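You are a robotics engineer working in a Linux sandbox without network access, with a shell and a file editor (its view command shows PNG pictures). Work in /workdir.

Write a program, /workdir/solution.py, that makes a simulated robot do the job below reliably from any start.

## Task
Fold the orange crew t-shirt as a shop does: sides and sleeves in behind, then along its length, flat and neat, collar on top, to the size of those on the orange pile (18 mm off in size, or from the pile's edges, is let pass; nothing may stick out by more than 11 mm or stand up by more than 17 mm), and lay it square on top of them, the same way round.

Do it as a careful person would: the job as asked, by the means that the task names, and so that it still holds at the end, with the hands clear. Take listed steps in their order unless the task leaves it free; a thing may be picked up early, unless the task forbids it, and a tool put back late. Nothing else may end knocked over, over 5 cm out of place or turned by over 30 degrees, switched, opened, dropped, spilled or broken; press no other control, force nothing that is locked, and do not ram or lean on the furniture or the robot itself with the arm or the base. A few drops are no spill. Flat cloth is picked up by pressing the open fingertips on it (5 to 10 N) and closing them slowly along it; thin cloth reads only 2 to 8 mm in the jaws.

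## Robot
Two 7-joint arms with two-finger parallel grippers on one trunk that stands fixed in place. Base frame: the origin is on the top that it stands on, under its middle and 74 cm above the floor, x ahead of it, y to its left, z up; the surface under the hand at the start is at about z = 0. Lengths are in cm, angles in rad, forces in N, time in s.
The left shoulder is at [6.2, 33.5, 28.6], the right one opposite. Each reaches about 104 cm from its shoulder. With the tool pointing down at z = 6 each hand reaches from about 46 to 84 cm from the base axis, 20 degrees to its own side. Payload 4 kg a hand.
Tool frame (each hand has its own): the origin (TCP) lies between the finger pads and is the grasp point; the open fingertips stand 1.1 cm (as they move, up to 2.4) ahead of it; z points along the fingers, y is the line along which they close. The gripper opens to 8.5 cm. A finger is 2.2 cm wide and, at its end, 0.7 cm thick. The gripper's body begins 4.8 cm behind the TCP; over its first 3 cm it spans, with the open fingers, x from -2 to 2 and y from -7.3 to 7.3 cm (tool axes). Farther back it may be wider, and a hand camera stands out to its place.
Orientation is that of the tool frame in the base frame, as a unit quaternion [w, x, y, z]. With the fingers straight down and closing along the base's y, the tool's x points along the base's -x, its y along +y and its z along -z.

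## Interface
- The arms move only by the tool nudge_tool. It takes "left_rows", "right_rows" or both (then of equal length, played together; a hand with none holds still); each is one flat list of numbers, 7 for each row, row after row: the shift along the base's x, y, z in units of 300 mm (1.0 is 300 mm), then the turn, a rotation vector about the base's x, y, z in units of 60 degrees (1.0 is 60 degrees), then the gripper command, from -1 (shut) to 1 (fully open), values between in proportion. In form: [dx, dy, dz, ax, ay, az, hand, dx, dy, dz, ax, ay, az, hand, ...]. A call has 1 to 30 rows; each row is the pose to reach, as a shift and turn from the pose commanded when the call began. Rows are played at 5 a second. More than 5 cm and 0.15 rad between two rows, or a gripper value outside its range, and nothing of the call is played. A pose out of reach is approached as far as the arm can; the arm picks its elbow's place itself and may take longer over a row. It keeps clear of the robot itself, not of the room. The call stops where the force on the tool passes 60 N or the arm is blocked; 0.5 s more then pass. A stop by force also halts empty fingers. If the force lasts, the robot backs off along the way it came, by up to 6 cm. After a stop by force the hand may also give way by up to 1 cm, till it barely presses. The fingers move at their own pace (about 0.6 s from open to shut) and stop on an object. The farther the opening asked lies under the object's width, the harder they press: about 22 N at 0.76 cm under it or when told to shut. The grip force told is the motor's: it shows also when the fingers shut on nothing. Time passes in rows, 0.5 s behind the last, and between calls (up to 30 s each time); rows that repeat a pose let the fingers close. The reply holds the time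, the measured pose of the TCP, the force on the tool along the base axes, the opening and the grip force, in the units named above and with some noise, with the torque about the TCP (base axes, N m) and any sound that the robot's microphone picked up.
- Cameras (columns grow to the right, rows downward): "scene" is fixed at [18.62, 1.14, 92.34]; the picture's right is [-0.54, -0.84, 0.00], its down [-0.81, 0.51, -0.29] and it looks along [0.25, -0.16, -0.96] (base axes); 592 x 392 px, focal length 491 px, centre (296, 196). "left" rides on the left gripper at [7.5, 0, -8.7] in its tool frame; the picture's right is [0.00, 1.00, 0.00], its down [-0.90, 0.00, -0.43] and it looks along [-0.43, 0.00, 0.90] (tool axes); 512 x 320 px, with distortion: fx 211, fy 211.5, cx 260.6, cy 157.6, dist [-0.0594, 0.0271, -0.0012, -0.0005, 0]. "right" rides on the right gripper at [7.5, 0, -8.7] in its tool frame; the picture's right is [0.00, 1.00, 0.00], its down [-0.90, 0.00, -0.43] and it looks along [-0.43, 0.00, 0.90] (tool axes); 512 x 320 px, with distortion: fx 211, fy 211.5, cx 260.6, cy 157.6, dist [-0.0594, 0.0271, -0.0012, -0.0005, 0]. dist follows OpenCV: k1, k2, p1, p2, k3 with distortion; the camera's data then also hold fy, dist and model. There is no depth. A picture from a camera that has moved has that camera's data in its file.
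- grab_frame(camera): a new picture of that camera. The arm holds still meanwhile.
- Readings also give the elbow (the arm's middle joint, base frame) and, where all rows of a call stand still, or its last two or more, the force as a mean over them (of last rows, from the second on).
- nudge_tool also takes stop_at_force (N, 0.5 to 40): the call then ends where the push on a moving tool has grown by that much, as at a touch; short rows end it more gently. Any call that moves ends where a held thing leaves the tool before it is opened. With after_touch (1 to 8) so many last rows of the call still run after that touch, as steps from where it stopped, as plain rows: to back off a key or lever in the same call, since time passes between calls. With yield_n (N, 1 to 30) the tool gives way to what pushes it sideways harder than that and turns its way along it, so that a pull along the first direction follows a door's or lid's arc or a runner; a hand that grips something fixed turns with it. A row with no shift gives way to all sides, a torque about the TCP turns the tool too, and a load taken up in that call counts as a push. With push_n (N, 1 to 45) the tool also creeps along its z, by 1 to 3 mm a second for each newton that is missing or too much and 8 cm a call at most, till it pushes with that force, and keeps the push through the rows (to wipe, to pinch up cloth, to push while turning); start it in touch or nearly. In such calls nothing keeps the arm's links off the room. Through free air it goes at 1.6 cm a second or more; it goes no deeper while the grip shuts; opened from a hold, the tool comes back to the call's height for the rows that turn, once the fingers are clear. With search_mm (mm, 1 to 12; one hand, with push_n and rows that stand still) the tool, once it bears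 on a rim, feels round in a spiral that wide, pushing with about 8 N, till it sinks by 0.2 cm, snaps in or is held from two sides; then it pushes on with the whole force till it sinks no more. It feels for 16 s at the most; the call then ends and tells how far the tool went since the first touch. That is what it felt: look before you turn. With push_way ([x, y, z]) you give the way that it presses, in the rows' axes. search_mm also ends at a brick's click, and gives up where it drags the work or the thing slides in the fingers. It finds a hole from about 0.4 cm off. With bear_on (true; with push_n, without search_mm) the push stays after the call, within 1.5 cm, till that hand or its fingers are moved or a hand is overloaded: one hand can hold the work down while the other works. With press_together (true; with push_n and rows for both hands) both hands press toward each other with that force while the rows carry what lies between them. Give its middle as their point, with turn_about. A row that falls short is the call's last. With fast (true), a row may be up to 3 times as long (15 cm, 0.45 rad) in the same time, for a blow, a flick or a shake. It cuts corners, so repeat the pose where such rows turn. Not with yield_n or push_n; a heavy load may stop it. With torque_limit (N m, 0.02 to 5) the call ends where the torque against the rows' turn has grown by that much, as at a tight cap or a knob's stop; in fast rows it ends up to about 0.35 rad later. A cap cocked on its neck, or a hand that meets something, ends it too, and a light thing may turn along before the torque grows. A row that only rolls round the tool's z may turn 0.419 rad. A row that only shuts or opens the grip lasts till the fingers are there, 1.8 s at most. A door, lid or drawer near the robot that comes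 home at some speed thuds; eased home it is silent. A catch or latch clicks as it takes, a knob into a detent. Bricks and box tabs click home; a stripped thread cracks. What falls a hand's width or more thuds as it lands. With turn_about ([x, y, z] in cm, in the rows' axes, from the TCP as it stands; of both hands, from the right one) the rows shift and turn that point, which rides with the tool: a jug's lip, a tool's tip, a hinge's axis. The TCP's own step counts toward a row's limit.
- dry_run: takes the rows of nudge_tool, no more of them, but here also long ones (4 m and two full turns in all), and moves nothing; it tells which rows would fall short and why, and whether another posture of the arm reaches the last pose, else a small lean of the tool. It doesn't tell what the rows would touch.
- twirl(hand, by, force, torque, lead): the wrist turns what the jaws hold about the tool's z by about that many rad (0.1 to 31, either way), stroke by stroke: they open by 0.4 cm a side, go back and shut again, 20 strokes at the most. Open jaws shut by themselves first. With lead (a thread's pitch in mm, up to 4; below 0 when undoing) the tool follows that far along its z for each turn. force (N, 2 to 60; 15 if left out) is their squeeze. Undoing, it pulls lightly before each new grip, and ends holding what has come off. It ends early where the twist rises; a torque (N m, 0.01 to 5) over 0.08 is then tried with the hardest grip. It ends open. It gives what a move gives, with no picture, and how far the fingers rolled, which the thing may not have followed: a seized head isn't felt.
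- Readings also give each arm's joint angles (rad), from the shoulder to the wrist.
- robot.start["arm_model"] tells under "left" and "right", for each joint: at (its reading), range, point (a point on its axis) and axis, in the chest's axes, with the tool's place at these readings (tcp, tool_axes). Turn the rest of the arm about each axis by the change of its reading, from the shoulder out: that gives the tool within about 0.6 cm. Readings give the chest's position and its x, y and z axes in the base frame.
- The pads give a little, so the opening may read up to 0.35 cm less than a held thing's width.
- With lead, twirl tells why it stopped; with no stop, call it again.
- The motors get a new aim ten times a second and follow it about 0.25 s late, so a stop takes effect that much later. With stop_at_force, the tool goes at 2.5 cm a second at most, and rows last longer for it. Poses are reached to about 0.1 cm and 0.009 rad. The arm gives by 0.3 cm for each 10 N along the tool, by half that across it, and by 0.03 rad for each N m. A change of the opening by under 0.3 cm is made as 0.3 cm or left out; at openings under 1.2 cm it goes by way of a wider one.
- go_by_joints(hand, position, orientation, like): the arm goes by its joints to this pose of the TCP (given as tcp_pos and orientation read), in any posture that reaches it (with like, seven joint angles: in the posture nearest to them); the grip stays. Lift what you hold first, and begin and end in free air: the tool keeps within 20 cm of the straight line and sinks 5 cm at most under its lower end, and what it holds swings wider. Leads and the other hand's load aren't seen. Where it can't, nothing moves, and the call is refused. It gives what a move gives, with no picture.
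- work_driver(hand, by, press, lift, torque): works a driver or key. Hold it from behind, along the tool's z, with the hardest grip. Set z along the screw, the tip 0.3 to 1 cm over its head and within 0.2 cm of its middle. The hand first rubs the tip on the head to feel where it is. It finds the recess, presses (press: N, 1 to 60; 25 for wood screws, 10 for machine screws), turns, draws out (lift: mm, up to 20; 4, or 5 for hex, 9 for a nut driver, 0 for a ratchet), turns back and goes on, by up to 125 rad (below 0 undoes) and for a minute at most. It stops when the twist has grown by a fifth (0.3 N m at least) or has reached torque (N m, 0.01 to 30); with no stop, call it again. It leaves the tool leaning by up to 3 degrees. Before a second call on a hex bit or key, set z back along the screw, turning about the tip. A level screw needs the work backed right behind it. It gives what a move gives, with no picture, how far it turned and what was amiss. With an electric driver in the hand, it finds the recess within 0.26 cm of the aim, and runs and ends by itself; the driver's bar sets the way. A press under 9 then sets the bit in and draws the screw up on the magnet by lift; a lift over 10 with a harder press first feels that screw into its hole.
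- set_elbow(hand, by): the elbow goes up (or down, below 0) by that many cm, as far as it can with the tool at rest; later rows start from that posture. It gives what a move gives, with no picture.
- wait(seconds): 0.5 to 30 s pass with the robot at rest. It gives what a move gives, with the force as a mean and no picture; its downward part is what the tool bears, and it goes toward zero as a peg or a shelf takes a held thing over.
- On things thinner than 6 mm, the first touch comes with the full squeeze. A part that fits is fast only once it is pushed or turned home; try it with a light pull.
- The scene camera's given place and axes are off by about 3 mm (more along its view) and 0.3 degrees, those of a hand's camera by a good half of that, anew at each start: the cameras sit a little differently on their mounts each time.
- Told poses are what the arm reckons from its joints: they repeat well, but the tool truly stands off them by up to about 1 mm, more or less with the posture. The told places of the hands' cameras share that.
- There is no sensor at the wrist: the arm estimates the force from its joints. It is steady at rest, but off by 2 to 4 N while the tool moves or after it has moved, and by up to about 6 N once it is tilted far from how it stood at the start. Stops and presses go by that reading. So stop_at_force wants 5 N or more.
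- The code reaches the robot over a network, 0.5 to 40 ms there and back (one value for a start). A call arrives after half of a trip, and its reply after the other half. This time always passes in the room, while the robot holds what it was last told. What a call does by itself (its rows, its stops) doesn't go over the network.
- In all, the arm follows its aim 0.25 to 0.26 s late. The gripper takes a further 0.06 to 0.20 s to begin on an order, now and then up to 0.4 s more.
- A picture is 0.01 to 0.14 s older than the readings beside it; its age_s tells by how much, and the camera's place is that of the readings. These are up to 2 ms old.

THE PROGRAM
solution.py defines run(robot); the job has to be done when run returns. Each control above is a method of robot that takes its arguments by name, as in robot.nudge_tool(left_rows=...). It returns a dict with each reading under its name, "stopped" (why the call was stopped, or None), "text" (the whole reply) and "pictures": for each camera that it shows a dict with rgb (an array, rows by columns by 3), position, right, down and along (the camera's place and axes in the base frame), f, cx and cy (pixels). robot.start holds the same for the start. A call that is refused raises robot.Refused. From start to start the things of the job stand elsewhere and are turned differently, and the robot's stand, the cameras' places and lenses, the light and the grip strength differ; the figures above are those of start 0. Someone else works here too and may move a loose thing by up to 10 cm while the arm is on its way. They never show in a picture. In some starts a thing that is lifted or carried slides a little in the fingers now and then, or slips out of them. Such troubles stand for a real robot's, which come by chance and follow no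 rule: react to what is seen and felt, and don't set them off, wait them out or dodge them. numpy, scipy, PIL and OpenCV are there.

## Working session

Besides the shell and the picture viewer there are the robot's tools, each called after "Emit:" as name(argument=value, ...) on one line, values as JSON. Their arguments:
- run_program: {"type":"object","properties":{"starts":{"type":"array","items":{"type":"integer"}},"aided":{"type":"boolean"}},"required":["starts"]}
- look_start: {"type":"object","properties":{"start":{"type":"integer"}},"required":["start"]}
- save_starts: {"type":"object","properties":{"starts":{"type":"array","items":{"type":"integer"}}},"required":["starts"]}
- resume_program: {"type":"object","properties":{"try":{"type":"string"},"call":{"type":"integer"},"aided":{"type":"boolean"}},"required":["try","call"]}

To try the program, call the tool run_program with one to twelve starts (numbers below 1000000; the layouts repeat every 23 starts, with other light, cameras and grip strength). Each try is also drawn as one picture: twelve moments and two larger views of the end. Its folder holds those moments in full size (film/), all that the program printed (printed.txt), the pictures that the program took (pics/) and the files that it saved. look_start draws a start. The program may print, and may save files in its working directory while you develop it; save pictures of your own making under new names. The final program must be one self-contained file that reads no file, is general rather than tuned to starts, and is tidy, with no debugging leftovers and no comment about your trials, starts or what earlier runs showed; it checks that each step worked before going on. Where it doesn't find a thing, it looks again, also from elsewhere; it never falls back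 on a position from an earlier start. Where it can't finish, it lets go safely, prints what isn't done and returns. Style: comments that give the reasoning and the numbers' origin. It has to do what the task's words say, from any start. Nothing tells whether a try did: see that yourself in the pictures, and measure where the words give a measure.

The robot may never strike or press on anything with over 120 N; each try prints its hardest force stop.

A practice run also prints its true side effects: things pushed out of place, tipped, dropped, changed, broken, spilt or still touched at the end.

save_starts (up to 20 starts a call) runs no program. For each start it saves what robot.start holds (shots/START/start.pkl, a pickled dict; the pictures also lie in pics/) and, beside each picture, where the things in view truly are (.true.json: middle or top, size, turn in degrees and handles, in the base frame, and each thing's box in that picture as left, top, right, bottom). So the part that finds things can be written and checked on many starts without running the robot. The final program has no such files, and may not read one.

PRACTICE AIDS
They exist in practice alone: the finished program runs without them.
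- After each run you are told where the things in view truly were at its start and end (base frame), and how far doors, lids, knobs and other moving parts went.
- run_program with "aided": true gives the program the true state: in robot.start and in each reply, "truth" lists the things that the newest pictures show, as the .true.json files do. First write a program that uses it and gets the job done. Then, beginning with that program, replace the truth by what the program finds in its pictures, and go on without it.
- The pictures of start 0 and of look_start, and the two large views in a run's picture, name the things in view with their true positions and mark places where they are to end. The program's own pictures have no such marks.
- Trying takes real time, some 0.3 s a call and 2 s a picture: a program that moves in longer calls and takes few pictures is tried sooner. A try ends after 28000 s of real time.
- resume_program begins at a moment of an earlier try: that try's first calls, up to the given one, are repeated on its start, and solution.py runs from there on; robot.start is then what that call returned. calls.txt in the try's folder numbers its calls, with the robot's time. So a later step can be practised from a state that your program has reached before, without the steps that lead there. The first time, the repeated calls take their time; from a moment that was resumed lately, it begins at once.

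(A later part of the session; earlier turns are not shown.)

View /workdir/dev/v.png

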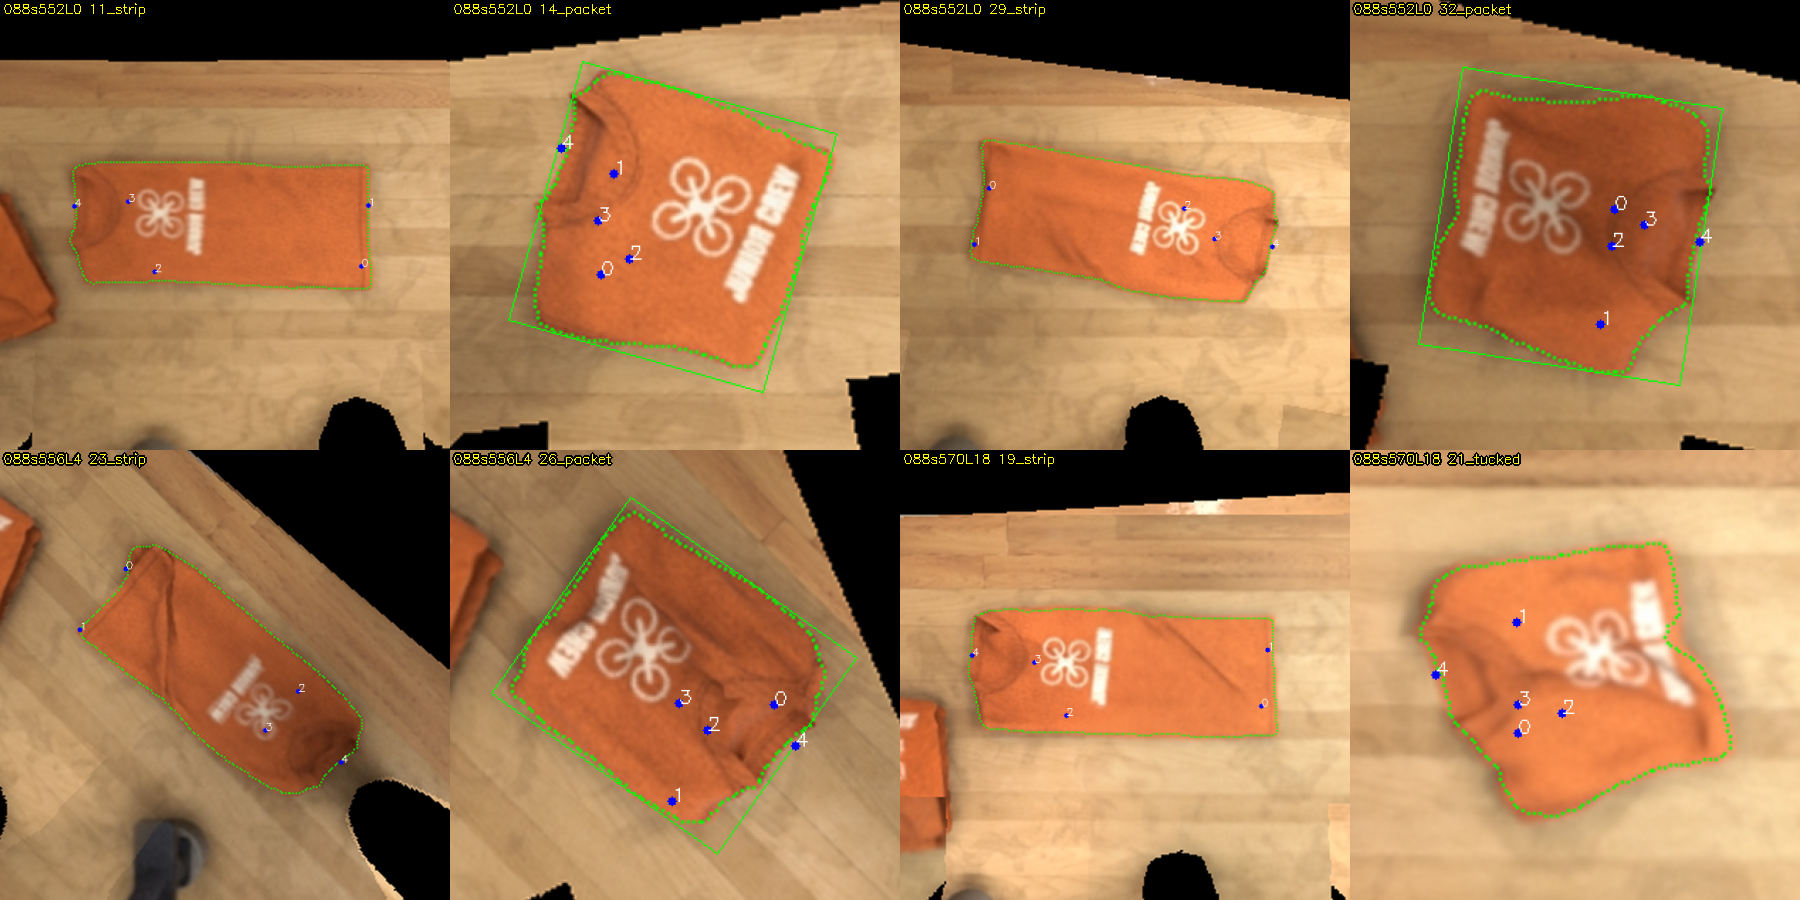

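```bash
cd /workdir; wc -l src/*.py; ls dev | head -100; cat dev/mk.sh; cat dev/full.py; cat dev/ed.py
```

```text
   249 src/a_base.py
   347 src/b_rig.py
   167 src/c_see.py
   218 src/d_bench.py
   178 src/e_shirt.py
   458 src/f_hands.py
   430 src/g_job.py
   241 src/h_pile.py
  2288 total
__pycache__
cmp.py
data.py
dbg.py
dbg2.py
ed.py
exp0.py
exp1.py
exp10.py
exp11.py
exp12.py
exp13.py
exp14.py
exp15.py
exp16.py
exp17.py
exp18.py
exp19.py
exp2.py
exp3.py
exp4.py
exp5.py
exp6.py
exp7.py
exp8.py
exp9.py
films.py
full.py
geo.py
hooks.py
kin.py
lay.py
lg.sh
lib.py
maps.py
mk.sh
mock.py
mockres.py
pk.py
plans.py
queue.txt
reach.py
res.sh
rows.py
schem.py
setup.py
sheet.py
sheet0.png
sheet1.png
sim.py
st.py
steps.txt
t1.py
t10.py
t11.py
t12.py
t13.py
t14.py
t15.py
t16.py
t17.py
t2.py
t20.py
t21.py
t22.py
t23.py
t24.py
t25.py
t3.py
t30.py
t31.py
t32.py
t33.py
t34.py
t35.py
t36.py
t4.py
t5.py
t6.py
t7.py
t8.py
t9.py
tops.py
tt.py
tuckmap.pkl
v.png
v1.png
v2.png
#!/bin/bash
# mk.sh exp.py : build a development solution.py
cd /workdir
cat src/[a-y]_*.py dev/dbg.py dev/dbg2.py > solution.py
for f in "$@"; do cat dev/$f >> solution.py; done
cat >> solution.py <<'X'

def run(robot):
    spy=Spy(robot)
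    try: body(spy)
    except Exception: log(traceback.format_exc())
    finally: spy.save()
X
python3 -c "import ast;ast.parse(open('solution.py').read())"
def body(robot):
    j=Job(robot)
    try: j.do(int(open('/workdir/dev/steps.txt').read())); log('RESULT done')
    except (Trouble,Lost) as w: log('RESULT not done',w)
    robot.wait(seconds=.5)
def sub(p,a,b):
    p='/workdir/'+p; s=open(p).read(); assert s.count(a)==1,(p,a,s.count(a)); open(p,'w').write(s.replace(a,b))
def between(p,a,z,b):
    p='/workdir/'+p; s=open(p).read(); i=s.index(a); j=s.index(z,i) if z else len(s); open(p,'w').write(s[:i]+b+s[j:])
A,B,C,D,E,F,G=('src/'+n+'.py' for n in('a_base','b_rig','c_see','d_bench','e_shirt','f_hands','g_job'))
```

```bash
cd /workdir; cat src/a_base.py src/b_rig.py
```

```text
import contextlib
import itertools

import cv2
import numpy as np
from scipy import interpolate, ndimage, optimize
from scipy.spatial.transform import Rotation

HANDS = ("left", "right")
OTHER = {"left": "right", "right": "left"}
UP = np.array([0.0, 0.0, 1.0])
OPEN = 8.5                      # the gripper's full opening


class Trouble(Exception):
    """A step did not work; the shirt is looked at anew."""


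class Lost(Exception):
    """The job cannot be finished."""


# ------------------------------------------------------------------ geometry

def unit(v):
    v = np.asarray(v, float)
    return v / np.maximum(np.linalg.norm(v, axis=-1, keepdims=True), 1e-9)


def norm(v):
    return np.linalg.norm(v, axis=-1)


def dot(a, b):
    return (a * b).sum(-1)


def at(xy, z=0.0):
    """The point over xy at the height z."""
    return np.array([xy[0], xy[1], z], float)


def heading(degrees):
    return np.stack([np.cos(np.radians(degrees)), np.sin(np.radians(degrees))], -1)


def bearing(v):
    return np.degrees(np.arctan2(v[..., 1], v[..., 0]))


def left_of(v):
    return np.stack([-v[..., 1], v[..., 0]], -1)


def wrap(degrees):
    return (degrees + 180.0) % 360.0 - 180.0


def short(value, wanted):
    """By how much a value falls short of the one wanted."""
    return np.maximum(wanted - value, 0.0)


def turned(v, degrees):
    c, s = heading(degrees)
    return np.asarray(v, float) @ np.array([[c, s], [-s, c]])


class Frame:
    """An origin on the top and two directions; as arrays, many frames at once."""

    def __init__(self, origin, first, second):
        self.origin, self.first, self.second = (np.array(v, float) for v in (origin, first, second))

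    def __getitem__(self, i):
        return Frame(self.origin[i], self.first[i], self.second[i])

    def way(self, uv):
        """Directions in the frame as directions on the top."""
        uv = np.asarray(uv, float)
        first, second = (v if uv.ndim == 1 else v[..., None, :] for v in (self.first, self.second))
        return uv[..., :1] * first + uv[..., 1:] * second

    def world(self, uv):
        return self.way(uv) + (self.origin if np.ndim(uv) == 1 else self.origin[..., None, :])

    def local(self, xy):
        return np.stack([dot(xy - self.origin, v) for v in (self.first, self.second)], -1)

    def moved(self, pivot, shift, degrees):
        """This frame, shifted and turned about a point of its own."""
        first = heading(bearing(self.first) + degrees)
        second = left_of(first) * np.expand_dims(self.handedness(), -1)
        return Frame(self.world(pivot) + shift - pivot[0] * first - pivot[1] * second, first, second)

    def handedness(self):
        return np.sign(dot(left_of(self.first), self.second))


def facing(xy, degrees):
    return Frame(xy, heading(degrees), heading(degrees + 90))


def spin(axis, degrees):
    return Rotation.from_rotvec(unit(axis) * np.radians(degrees)).as_matrix()


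def turns(axis, angles):
    """Rotation matrices about one unit axis, for an array of angles in rad."""
    k = np.cross(np.eye(3), axis)
    a = np.asarray(angles, float)[..., None, None]
    return np.eye(3) + np.sin(a) * k + (1 - np.cos(a)) * (k @ k)


def turn_between(r0, r1):
    return Rotation.from_matrix(r1 @ np.swapaxes(r0, -1, -2)).as_rotvec()


def tool_down(closing, lean=(0.0, 0.0)):
    """The tool pointing down and closing along a level direction, then leaned:
    the fingers point toward `lean`, by as many degrees as that vector is long."""
    y = at(unit(closing))
    r = np.column_stack([np.cross(y, -UP), y, -UP])
    return spin(np.cross(at(lean), UP), norm(lean)) @ r if norm(lean) > 1e-6 else r


def fingertip(opening):
    """How far the fingertips stand ahead of the TCP. They swing on 5.7 cm links;
    the arc is fitted to the given 1.1 cm (open) and 2.4 cm (shut)."""
    return 1.1 + 5.715 * (np.sqrt(1 - (opening / 11.43 - 0.103) ** 2) - 0.767)


def tips_at(point, r, opening):
    """The TCP that sets the fingertips (2.2 cm wide, 0.7 thick) down round a point."""
    return point - r[:, 2] * fingertip(opening) + UP * (np.abs(r[2, :2]) @ (1.1, opening / 2 + 0.35))


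# ---------------------------------------------------------------- kinematics

UPPER_ARM, FOREARM, WRIST_TO_TCP = 42.1, 31.45, 30.95      # from the arm model
CAMERA_PLACE = np.array([7.5, 0.0, -8.7])                   # in the tool frame
CAMERA_PITCH = 25.6             # degrees by which it looks in toward the fingers

# The hand as spheres in the tool frame (x, y, z, radius): fingers, knuckles,
# body, flange, hand camera, and the housing that stands out behind that.
HAND_SPHERES = np.array([
    [0, 1.6, 0.5, 1.6], [0, -1.6, 0.5, 1.6], [0, 3.8, -5.5, 3.0], [0, -3.8, -5.5, 3.0],
    [0, 0, -10.5, 4.3], [0, 0, -17, 4.5], [0, 0, -24, 4.5],
    [7.7, 0, -10, 2.8], [5.5, 2.3, -16.5, 3.0], [5.5, -2.3, -16.5, 3.0]])
ARM_RADII = np.array([5.2] * 4 + [5.2] * 4 + [5.8] + [4.6] * 3 + [5.2])
RADII = np.r_[ARM_RADII, HAND_SPHERES[:, 3]]
N_COLUMN, ELBOW = 4, 8          # the first spheres are the fixed column


class Arm:
    """One arm's kinematics, for many postures at once (rows of seven angles)."""

    def __init__(self, start, hand):
        model = start["arm_model"][hand]
        chest = np.array(start["chest position"])
        self.reading = np.array(model["at"])
        self.low, self.high = np.array(model["range"]).T
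        self.points = np.array(model["point"]) + chest
        self.axes = unit(model["axis"])
        self.tcp = np.array(model["tcp"]) + chest
        self.tool = Rotation.from_matrix(np.array(model["tool_axes"]).T).as_matrix()
        _, self.upright, points, axes = (v[0] for v in self.forward(np.zeros((1, 7))))
        self.shoulder = at(points[0], points[1, 2])
        # Upright, the joints' axes alternate between +-z and +-y.
        self.signs = np.sign(axes[:, 1] + axes[:, 2])

    def forward(self, q):
        """TCP, tool axes, and each joint's point and axis."""
        r, shift = np.tile(np.eye(3), (len(q), 1, 1)), np.zeros((len(q), 3))
        points, axes = [], []
        for i in range(7):
            points.append(r @ self.points[i] + shift)
            axes.append(r @ self.axes[i])
            r = r @ turns(self.axes[i], q[:, i] - self.reading[i])
            shift = points[i] - r @ self.points[i]
        return r @ self.tcp + shift, r @ self.tool, np.stack(points, 1), np.stack(axes, 1)

    def follow(self, q, p, r, steps=2):
        """Least joint motion to a nearby pose: this is how the arm plays rows."""
        for _ in range(steps):
            tcp, tool, points, axes = self.forward(q)
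            error = np.concatenate([(p - tcp) / 100, 0.3 * turn_between(tool, r)], 1)
            jac = np.concatenate([np.cross(axes, tcp[:, None] - points) / 100, 0.3 * axes], 2)
            damped = np.swapaxes(jac, 1, 2) @ jac + 1e-4 * np.eye(6)
            q = q + (jac @ np.linalg.solve(damped, error[..., None]))[..., 0]
            q = np.clip(q, self.low, self.high)
        return q

    def postures(self, p, r, swivel):
        """Elbow-up postures for poses, the elbow swung by `swivel` rad about the
        line from the shoulder to the wrist."""
        def zyz(m):
            return (np.arctan2(m[:, 1, 2], m[:, 0, 2]), np.arccos(np.clip(m[:, 2, 2], -1, 1)),
                    np.arctan2(m[:, 2, 1], -m[:, 2, 0]))

        y = np.array([0.0, 1.0, 0.0])
        line = p - WRIST_TO_TCP * r[:, :, 2] - self.shoulder
        d = np.clip(norm(line), 15.0, UPPER_ARM + FOREARM - 0.1)
        elbow = np.arccos((d ** 2 - UPPER_ARM ** 2 - FOREARM ** 2) / (2 * UPPER_ARM * FOREARM))
        raised = np.arctan2(FOREARM * np.sin(elbow), UPPER_ARM + FOREARM * np.cos(elbow))
        pitch = np.arccos(unit(line)[:, 2]) - raised
        upper = (Rotation.from_rotvec(unit(line) * swivel[:, None]).as_matrix()
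                 @ turns(UP, np.arctan2(line[:, 1], line[:, 0])) @ turns(y, pitch))
        a, b, c = zyz(upper)
        back = np.abs(c) > np.pi / 2            # the same posture with less twist
        first = np.c_[a + np.pi * back, np.where(back, -b, b), c + np.pi * back]
        wrist = zyz(np.swapaxes(upper @ turns(y, elbow), 1, 2) @ r @ self.upright.T)
        q = np.c_[first, elbow, np.column_stack(wrist)] * self.signs
        return self.follow((q + np.pi) % (2 * np.pi) - np.pi, p, r, 3)

    def spheres(self, q):
        """Centres of the spheres (see RADII) that stand for the arm and hand."""
        tcp, tool, points, _ = self.forward(q)
        shoulder, elbow, wrist = points[:, 1], points[:, 3], points[:, 5]
        arm = [self.shoulder * [1, 1, f] + 0 * tcp for f in (0.1, 0.4, 0.7, 1.0)]
        arm += [shoulder + (elbow - shoulder) * f for f in (0.2, 0.4, 0.6, 0.8, 1.0)]
        arm += [elbow + (wrist - elbow) * f for f in (0.25, 0.5, 0.75, 1.0)]
        hand = tcp[:, None] + HAND_SPHERES[:, :3] @ np.swapaxes(tool, 1, 2)
        return np.concatenate([np.stack(arm, 1), hand], 1)

    def outward(self, xy):
        return unit(np.asarray(xy)[:2] - self.shoulder[:2])

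    def easy_lean(self, p, wish=(0.0, 0.0), way=None, limit=90.0):
        """The lean of the tool (a vector as in tool_down) nearest to `wish` with which
        the arm is at ease at p: elbow neither stretched nor shut nor behind the
        shoulder, wrist not bent to its stop. It departs from `wish` by `limit`
        degrees at most, along `way` (else toward or away from the shoulder)."""
        change = np.arange(-limit, limit + 1, 2.0)
        leans = wish + change[:, None] * (self.outward(p) if way is None else way)
        size = np.radians(norm(leans))
        pointing = np.c_[unit(leans) * np.sin(size)[:, None], -np.cos(size)]
        line = p - WRIST_TO_TCP * pointing - self.shoulder
        d = norm(line)
        elbow = np.arccos(np.clip((d ** 2 - UPPER_ARM ** 2 - FOREARM ** 2)
                                  / (2 * UPPER_ARM * FOREARM), -1, 1))
        out = unit(line[:, :2])
        pitch = np.arctan2((line[:, :2] * self.outward(p)).sum(1), line[:, 2]) - np.arctan2(
            FOREARM * np.sin(elbow), UPPER_ARM + FOREARM * np.cos(elbow))
        forearm = np.c_[out * np.sin(pitch + elbow)[:, None], np.cos(pitch + elbow)]
        wrist = np.arccos(np.clip((forearm * pointing).sum(1), -1, 1))
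        cost = (np.radians(np.abs(change)) + short(70, d) + short(d, 31)
                + 20 * short(1.8, wrist) + 5 * short(pitch, 0))
        return leans[np.argmin(cost)]


# -------------------------------------------------------------------- motion

ROW_SHIFT, ROW_TURN = 4.8, 0.14     # just under a row's limits (5 cm, 0.15 rad)
SWIVELS = np.array([0.0, 0.3, -0.3, 0.6, -0.6, 0.9, -0.9])


class Plan:
    """For each hand that takes part: its poses, the posture to begin in, and a note
    on which of its ways was picked. A plan for cloth also has the hands' holds, the
    frame that it ends in, and its kind."""
    holds = frame = kind = None

    def __init__(self, cost, poses, postures, notes):
        self.cost, self.poses, self.postures, self.notes = cost, poses, postures, notes

    def __len__(self):
        return len(next(iter(self.poses.values())))

    def leg(self, k):
        return {h: poses[k] for h, poses in self.poses.items()}


def attempt(planner, *arguments):
    """What a planner finds, or None."""
    try:
        return planner(*arguments)
    except Trouble:
        return None


def cheapest(plans):
    return min(filter(None, plans), key=lambda plan: plan.cost, default=None)


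class Rig:
    """The two arms: checks moves on the model, then plays them."""

    def __init__(self, robot):
        self.robot = robot
        self.reply = robot.start
        self.arms = {h: Arm(robot.start, h) for h in HANDS}
        self.walls = []             # (normal, offset): the room is where normal . xy < offset
        self.block = None           # the pile, while the hands are to keep off it
        self.aim = {h: self.pose(h) for h in HANDS}
        self.grip = {h: OPEN for h in HANDS}

    # Readings

    def pose(self, hand):
        w, x, y, z = self.reply[hand + "_orientation"]
        return np.array(self.reply[hand + "_tcp_pos"]), Rotation.from_quat([x, y, z, w]).as_matrix()

    def joints(self, hand):
        return np.array([self.reply[hand + "_joint angles"]])

    def spheres(self, hand):
        return self.arms[hand].spheres(self.joints(hand))

    def force(self, hand):
        return np.array(self.reply[hand + "_wrist_force"])

    def opening(self, hand):
        return self.reply[hand + "_opening"]

    # Checking moves. Costs under 1 are comfort; from 1 on a move is not made.

    @contextlib.contextmanager
    def on_pile(self):
        """Within this, moves may touch the pile."""
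        pile, self.block = self.block, None
        try:
            yield
        finally:
            self.block = pile

    def strain(self, hand, q, spheres):
        """Cost of postures: joints near their stops, links near the walls, the top, the
        pile or the camera's mast, the hand near its own column."""
        arm = self.arms[hand]
        margin = np.minimum(q - arm.low, arm.high - q)
        cost = (short(margin, 0.2) / 0.15).max(1) ** 2
        moving, radii = spheres[:, N_COLUMN:], RADII[N_COLUMN:]
        for normal, offset in self.walls:
            gap = offset - moving[..., :2] @ normal - radii
            cost += (short(gap.min(1), 8.0) / 5.0) ** 2
        gap = spheres[:, len(ARM_RADII) + 4:, 2] - HAND_SPHERES[4:, 3]      # all but the fingers
        cost += (short(gap.min(1), 4.5) / 2.5) ** 2
        # The mast's foot stands on the base axis, 6 cm in radius and 15 cm high; its
        # pole rises 9 cm behind that.
        foot = norm(moving - np.clip(moving, [-9, 0, 0], [0, 0, 12])) - 6.0
        pole = norm(moving[..., :2] - (-9, 0)) - 4.0
        cost += (short((np.minimum(foot, pole) - radii).min(1), 4.0) / 3.0) ** 2
        if self.block:
            gap = np.hypot(short(0, self.block.distance(moving[..., :2])), short(self.block.top, moving[..., 2])) - radii
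            cost += (short(gap.min(1), 3.0) / 2.5) ** 2
        hand_part = spheres[:, len(ARM_RADII):]
        gap = (norm(hand_part[:, :, None] - spheres[:, None, :N_COLUMN + 2])
               - HAND_SPHERES[:, 3, None] - RADII[:N_COLUMN + 2])
        cost += (short(gap.min((1, 2)), 5.0) / 3.0) ** 2
        return cost

    @staticmethod
    def crowding(a, b):
        """Cost of the two arms' nearness; they are to stay 2 cm apart."""
        gap = norm(a[:, :, None] - b[:, None]) - RADII[:, None] - RADII
        return (short(gap.min((1, 2)), 7.0) / 5.0) ** 2

    def trial(self, hand, ways, start=None):
        """Play one hand's ways, each (price, poses, note), on the model, from every
        elbow place (or from the posture `start`). Returns the playable ones, best
        first, as (cost, way, first posture, spheres at each pose)."""
        if not ways:
            return []
        arm, swivels = self.arms[hand], SWIVELS if start is None else SWIVELS[:1]
        p, r = (np.repeat([[pose[i] for pose in way[1]] for way in ways], len(swivels), 0) for i in (0, 1))
        swivel = np.tile(swivels, len(ways))
        first = q = arm.postures(p[:, 0], r[:, 0], swivel) if start is None else np.repeat(start, len(p), 0)
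        worst, track = np.zeros(len(p)), []
        for k in range(p.shape[1]):
            j = max(k - 1, 0)
            shift, turn = p[:, k] - p[:, j], turn_between(r[:, j], r[:, k])
            # Steps of 15 cm or 0.5 rad are short enough for the linear model.
            parts = int(max(norm(shift).max() / 15, norm(turn).max() / 0.5)) + 1
            for f in np.arange(1, parts + 1) / parts:
                goal = p[:, j] + shift * f
                q = arm.follow(q, goal, Rotation.from_rotvec(turn * f).as_matrix() @ r[:, j], 3)
                spheres = arm.spheres(q)
                missed = short(0.3, norm(arm.forward(q)[0] - goal)) * 3
                worst = np.maximum(worst, self.strain(hand, q, spheres) + missed)
                if worst.min() >= 1:
                    return []
            track.append(spheres)
        cost = worst + 0.1 * swivel ** 2 + np.repeat([way[0] for way in ways], len(swivels))
        cost = np.where(worst < 1, cost + 0.02 * np.abs(first - self.joints(hand)).max(1), np.inf)
        rank = cost.reshape(len(ways), -1).argsort(1).argsort(1).ravel()    # of each way, the three best
        track = np.stack(track, 1)
        return [(cost[i], ways[i // len(swivels)], first[i], track[i])
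                for i in np.argsort(cost) if worst[i] < 1 and rank[i] < 3]

    def rehearse(self, ways, breadth=24):
        """The best plan from ways for one hand or both, or None."""
        tried = {}
        for h in ways:
            tried[h] = self.trial(h, ways[h])[:breadth]
            if not tried[h]:
                return None
        best, least = None, np.inf
        for picks in itertools.product(*tried.values()):
            cost = sum(pick[0] for pick in picks)
            if cost < least and len(picks) == 2:
                near = self.crowding(picks[0][3], picks[1][3]).max()
                cost += near if near < 1 else np.inf
            if cost < least:
                best, least = dict(zip(ways, picks)), cost
        if best is None:
            return None
        return Plan(least, {h: v[1][1] for h, v in best.items()}, {h: v[2] for h, v in best.items()},
                    {h: v[1][2] for h, v in best.items()})

    def choose(self, prices, build, traits=None, tries=100):
        """Rehearse candidates, the cheapest first; build(i) gives one's ways. Those whose
        traits are like a tried one's are put back. Returns the index and the plan of the best."""
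        found, order = None, np.array(prices, float)
        while tries > 0 and order.min() < (found[1].cost - 0.05 if found else 12.0):
            i = order.argmin()
            order[i], tries = np.inf, tries - 1
            if traits is not None:
                order += 0.15 * (norm(traits - traits[i]) < 1)
            plan = self.rehearse(build(i))
            if plan:
                plan.cost += prices[i]
                if found is None or plan.cost < found[1].cost:
                    found = (i, plan)
                if plan.cost < prices[i] + 3:
                    tries = min(tries, 20)
        if found is None:
            raise Trouble("the arms do not reach")
        return found

    def reach(self, hand, xy, way=None, z=2.0, wish=0.0, limit=36.0):
        """A rough price for a hand at xy, z. Its wrist should be 31 to 69 cm from the
        shoulder; for that the tool may lean along `way` (else as it likes), best by
        `wish` degrees. The columns and the mast's foot want 18 cm."""
        shoulder = self.arms[hand].shoulder
        line = xy - shoulder[:2]
        ahead = norm(line) if way is None else dot(line, way)
        lean = np.linspace(-limit, limit, 13)
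        back, up = WRIST_TO_TCP * heading(lean).T[::-1]
        d = np.sqrt(dot(line, line)[..., None] - 2 * ahead[..., None] * back + back ** 2 + (z + up - shoulder[2]) ** 2)
        price = (short(d, 31) / 4) ** 2 + (short(69, d) / 3.5) ** 2 + ((lean - wish) / 70) ** 2
        return (price.min(-1) + (short(norm(line), 18) / 6) ** 2 + (short(np.hypot(norm(xy), z), 19) / 6) ** 2
                + (short(norm(xy - self.arms[OTHER[hand]].shoulder[:2]), 18) / 4) ** 2)

    def tangle(self, places):
        """A rough price for both hands at once: seen from above, the arms should stay
        20 cm apart and not cross."""
        gaps, crossed = [], True
        for hand, side in zip(HANDS, (1, -1)):
            own, other = (places[h] - self.arms[hand].shoulder[:2] for h in (hand, OTHER[hand]))
            gaps.append(norm(other - own * np.clip(dot(other, own) / dot(own, own), 0, 1)[..., None]))
            crossed = crossed & (side * dot(other, left_of(own)) > 0)
        return (short(np.minimum(*gaps) * np.where(crossed, -1, 1), 20) / 13) ** 2

    # Playing moves

    def play(self, *legs, **options):
        """Straight legs, one after the other. A leg maps a hand to (place, axes,
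        opening), where None or nothing keeps a value; "step" shortens its rows and
        "rows" is their least number. Returns why the arms stopped early, or None."""
        hands = [h for h in HANDS if any(h in leg for leg in legs)]
        now = {h: (*self.aim[h], self.grip[h]) for h in hands}
        path = []
        for leg in legs:
            new = {h: tuple(old if value is None else value for value, old
                            in zip((*leg.get(h, ()), None, None, None), now[h])) for h in hands}
            turn = {h: turn_between(now[h][1], new[h][1]) for h in hands}
            size = 3 if options.get("fast") else 1
            n = max(max(norm(new[h][0] - now[h][0]) / leg.get("step", ROW_SHIFT * size),
                        norm(turn[h]) / (ROW_TURN * size)) for h in hands)
            n = max(int(np.ceil(n)), leg.get("rows", 1))
            for f in np.arange(1, n + 1) / n:
                path.append({h: (now[h][0] + (new[h][0] - now[h][0]) * f,
                                 Rotation.from_rotvec(turn[h] * f).as_matrix() @ now[h][1],
                                 now[h][2] + (new[h][2] - now[h][2]) * f) for h in hands})
            now = new
        for i in range(0, len(path), 30):
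            part = path[i:i + 30]
            rows = {h + "_rows": [float(v) for p, r, w in (row[h] for row in part) for v in (
                *((p - self.aim[h][0]) / 30), *(turn_between(self.aim[h][1], r) / (np.pi / 3)),
                np.clip(2 * w / OPEN - 1, -1, 1))] for h in hands}
            self.reply = self.robot.nudge_tool(**rows, **options)
            stopped = self.reply["stopped"]
            for h in hands:
                p, r, self.grip[h] = part[-1][h]
                self.aim[h] = (p, r)
                if norm(self.pose(h)[0] - p) > 2.0 or norm(turn_between(self.pose(h)[1], r)) > 0.12:
                    stopped = stopped or "the pose was not reached"
            if stopped:
                self.aim = {h: self.pose(h) for h in HANDS}
                return stopped
        return None

    def withdraw(self, *legs):
        """Move hands that are meant to be empty: cloth leaving them is no fault."""
        for leg in legs:
            stopped = self.play(leg)
            if stopped and "left the tool" in stopped:
                stopped = self.play(leg)
            if stopped:
                raise Trouble(stopped)

    def move(self, *legs, **options):
        stopped = self.play(*legs, **options)
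        if stopped:
            raise Trouble(stopped)

    def swing(self, hand, q):
        """Take an empty hand to a posture by its joints; where the robot finds no way
        for that, by rows along the joints' straight way."""
        now = self.joints(hand)
        places, axes = self.arms[hand].forward(now + (q - now) * np.linspace(0.1, 1, 10)[:, None])[:2]
        p, r = places[-1], axes[-1]
        x, y, z, w = Rotation.from_matrix(r).as_quat()
        try:
            self.reply = self.robot.go_by_joints(
                hand=hand, position=p.tolist(), orientation=[w, x, y, z], like=q.tolist())
        except self.robot.Refused:
            return self.move(*({hand: pose} for pose in zip(places, axes)))
        self.aim[hand] = (p, r)
        if self.reply["stopped"] or norm(self.pose(hand)[0] - p) > 1.5:
            self.aim[hand] = self.pose(hand)
            raise Trouble(self.reply["stopped"] or "the posture was not reached")

    def way_cost(self, hand, q0, q1, other):
        """Cost of the joints' straight way past the other arm's spheres."""
        q = q0 + (q1 - q0) * np.linspace(0, 1, 13)[1:, None]
        spheres = self.arms[hand].spheres(q)
        low = short((spheres[:, N_COLUMN:, 2] - RADII[N_COLUMN:]).min(1), 6.0) / 2
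        return (self.strain(hand, q, spheres) + self.crowding(spheres, other) + low).max()

    def rests(self, hand):
        """Postures in which a hand is out of the way, on its own side."""
        arm = self.arms[hand]
        side = np.sign(arm.shoulder[1])
        poses = []
        for azimuth, height in itertools.product((0, 20, -15, 45, 70), (35, 50)):
            out = heading(side * azimuth)
            p = at(arm.shoulder[:2] + 42 * out, height)
            poses.append((p, tool_down(-left_of(out), arm.easy_lean(p))))
        p, r = (np.array(v) for v in zip(*poses))
        return arm.postures(p, r, np.zeros(len(p)))

    def take_up(self, postures):
        """Bring the empty hands into postures, one after the other and if need be
        by way of a rest, so that neither meets the other."""
        now = {h: self.joints(h)[0] for h in HANDS}
        routes = [[(h, postures[h]) for h in order] for order in itertools.permutations(postures)]
        routes += [[(h, q)] + route for route in list(routes) for h in HANDS for q in self.rests(h)]

        def cost(route):
            q, total = dict(now), 0.05 * len(route)
            for h, goal in route:
                total += self.way_cost(h, q[h], goal, self.arms[OTHER[h]].spheres(q[OTHER[h]][None]))
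                q[h] = goal
            return total

        direct = min(routes[:len(postures)], key=cost)
        for h, goal in direct if cost(direct) < 0.6 else min(routes, key=cost):
            if np.abs(goal - self.joints(h)[0]).max() > 0.01:
                self.swing(h, goal)

    def make_room(self, hand, q, poses):
        """A posture for the other hand that is clear of this one's coming poses."""
        arm, track = self.arms[hand], [q[None]]
        for (p0, r0), (p1, r1) in zip(poses, poses[1:]):
            for f in (0.25, 0.5, 0.75, 1.0):
                r = Rotation.from_rotvec(turn_between(r0, r1) * f).as_matrix() @ r0
                track.append(arm.follow(track[-1], (p0 + (p1 - p0) * f)[None], r[None], 3))
        swept = arm.spheres(np.concatenate(track))
        other = OTHER[hand]
        options = np.concatenate([self.joints(other), self.rests(other)])
        spheres = self.arms[other].spheres(options)
        cost = [self.crowding(swept, s[None]).max() for s in spheres]
        cost = cost + self.strain(other, options, spheres) + 0.002 * np.arange(len(options))
        return options[np.argmin(cost)]

    def begin(self, plan):
        """Take up a plan's first poses; a hand without a part makes room."""
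        postures = dict(plan.postures)
        if len(postures) == 1:
            (hand, poses), = plan.poses.items()
            postures[OTHER[hand]] = self.make_room(hand, postures[hand], poses)
        self.take_up(postures)

    def raise_elbows(self):
        """An elbow that is swung far out may be near a wall; straight up it is not."""
        for h, arm in self.arms.items():
            p, r = self.pose(h)
            top = arm.spheres(arm.postures(p[None], r[None], np.zeros(1)))[0, ELBOW, 2]
            if top - self.reply[h + "_elbow"][2] > 3:
                self.reply = self.robot.set_elbow(hand=h, by=float(top - self.reply[h + "_elbow"][2] - 1))

    def picture(self, camera):
        pic = dict(self.robot.grab_frame(camera=camera)["pictures"][camera])
        return Picture(pic, camera, {h: self.spheres(h)[0] for h in HANDS})
```

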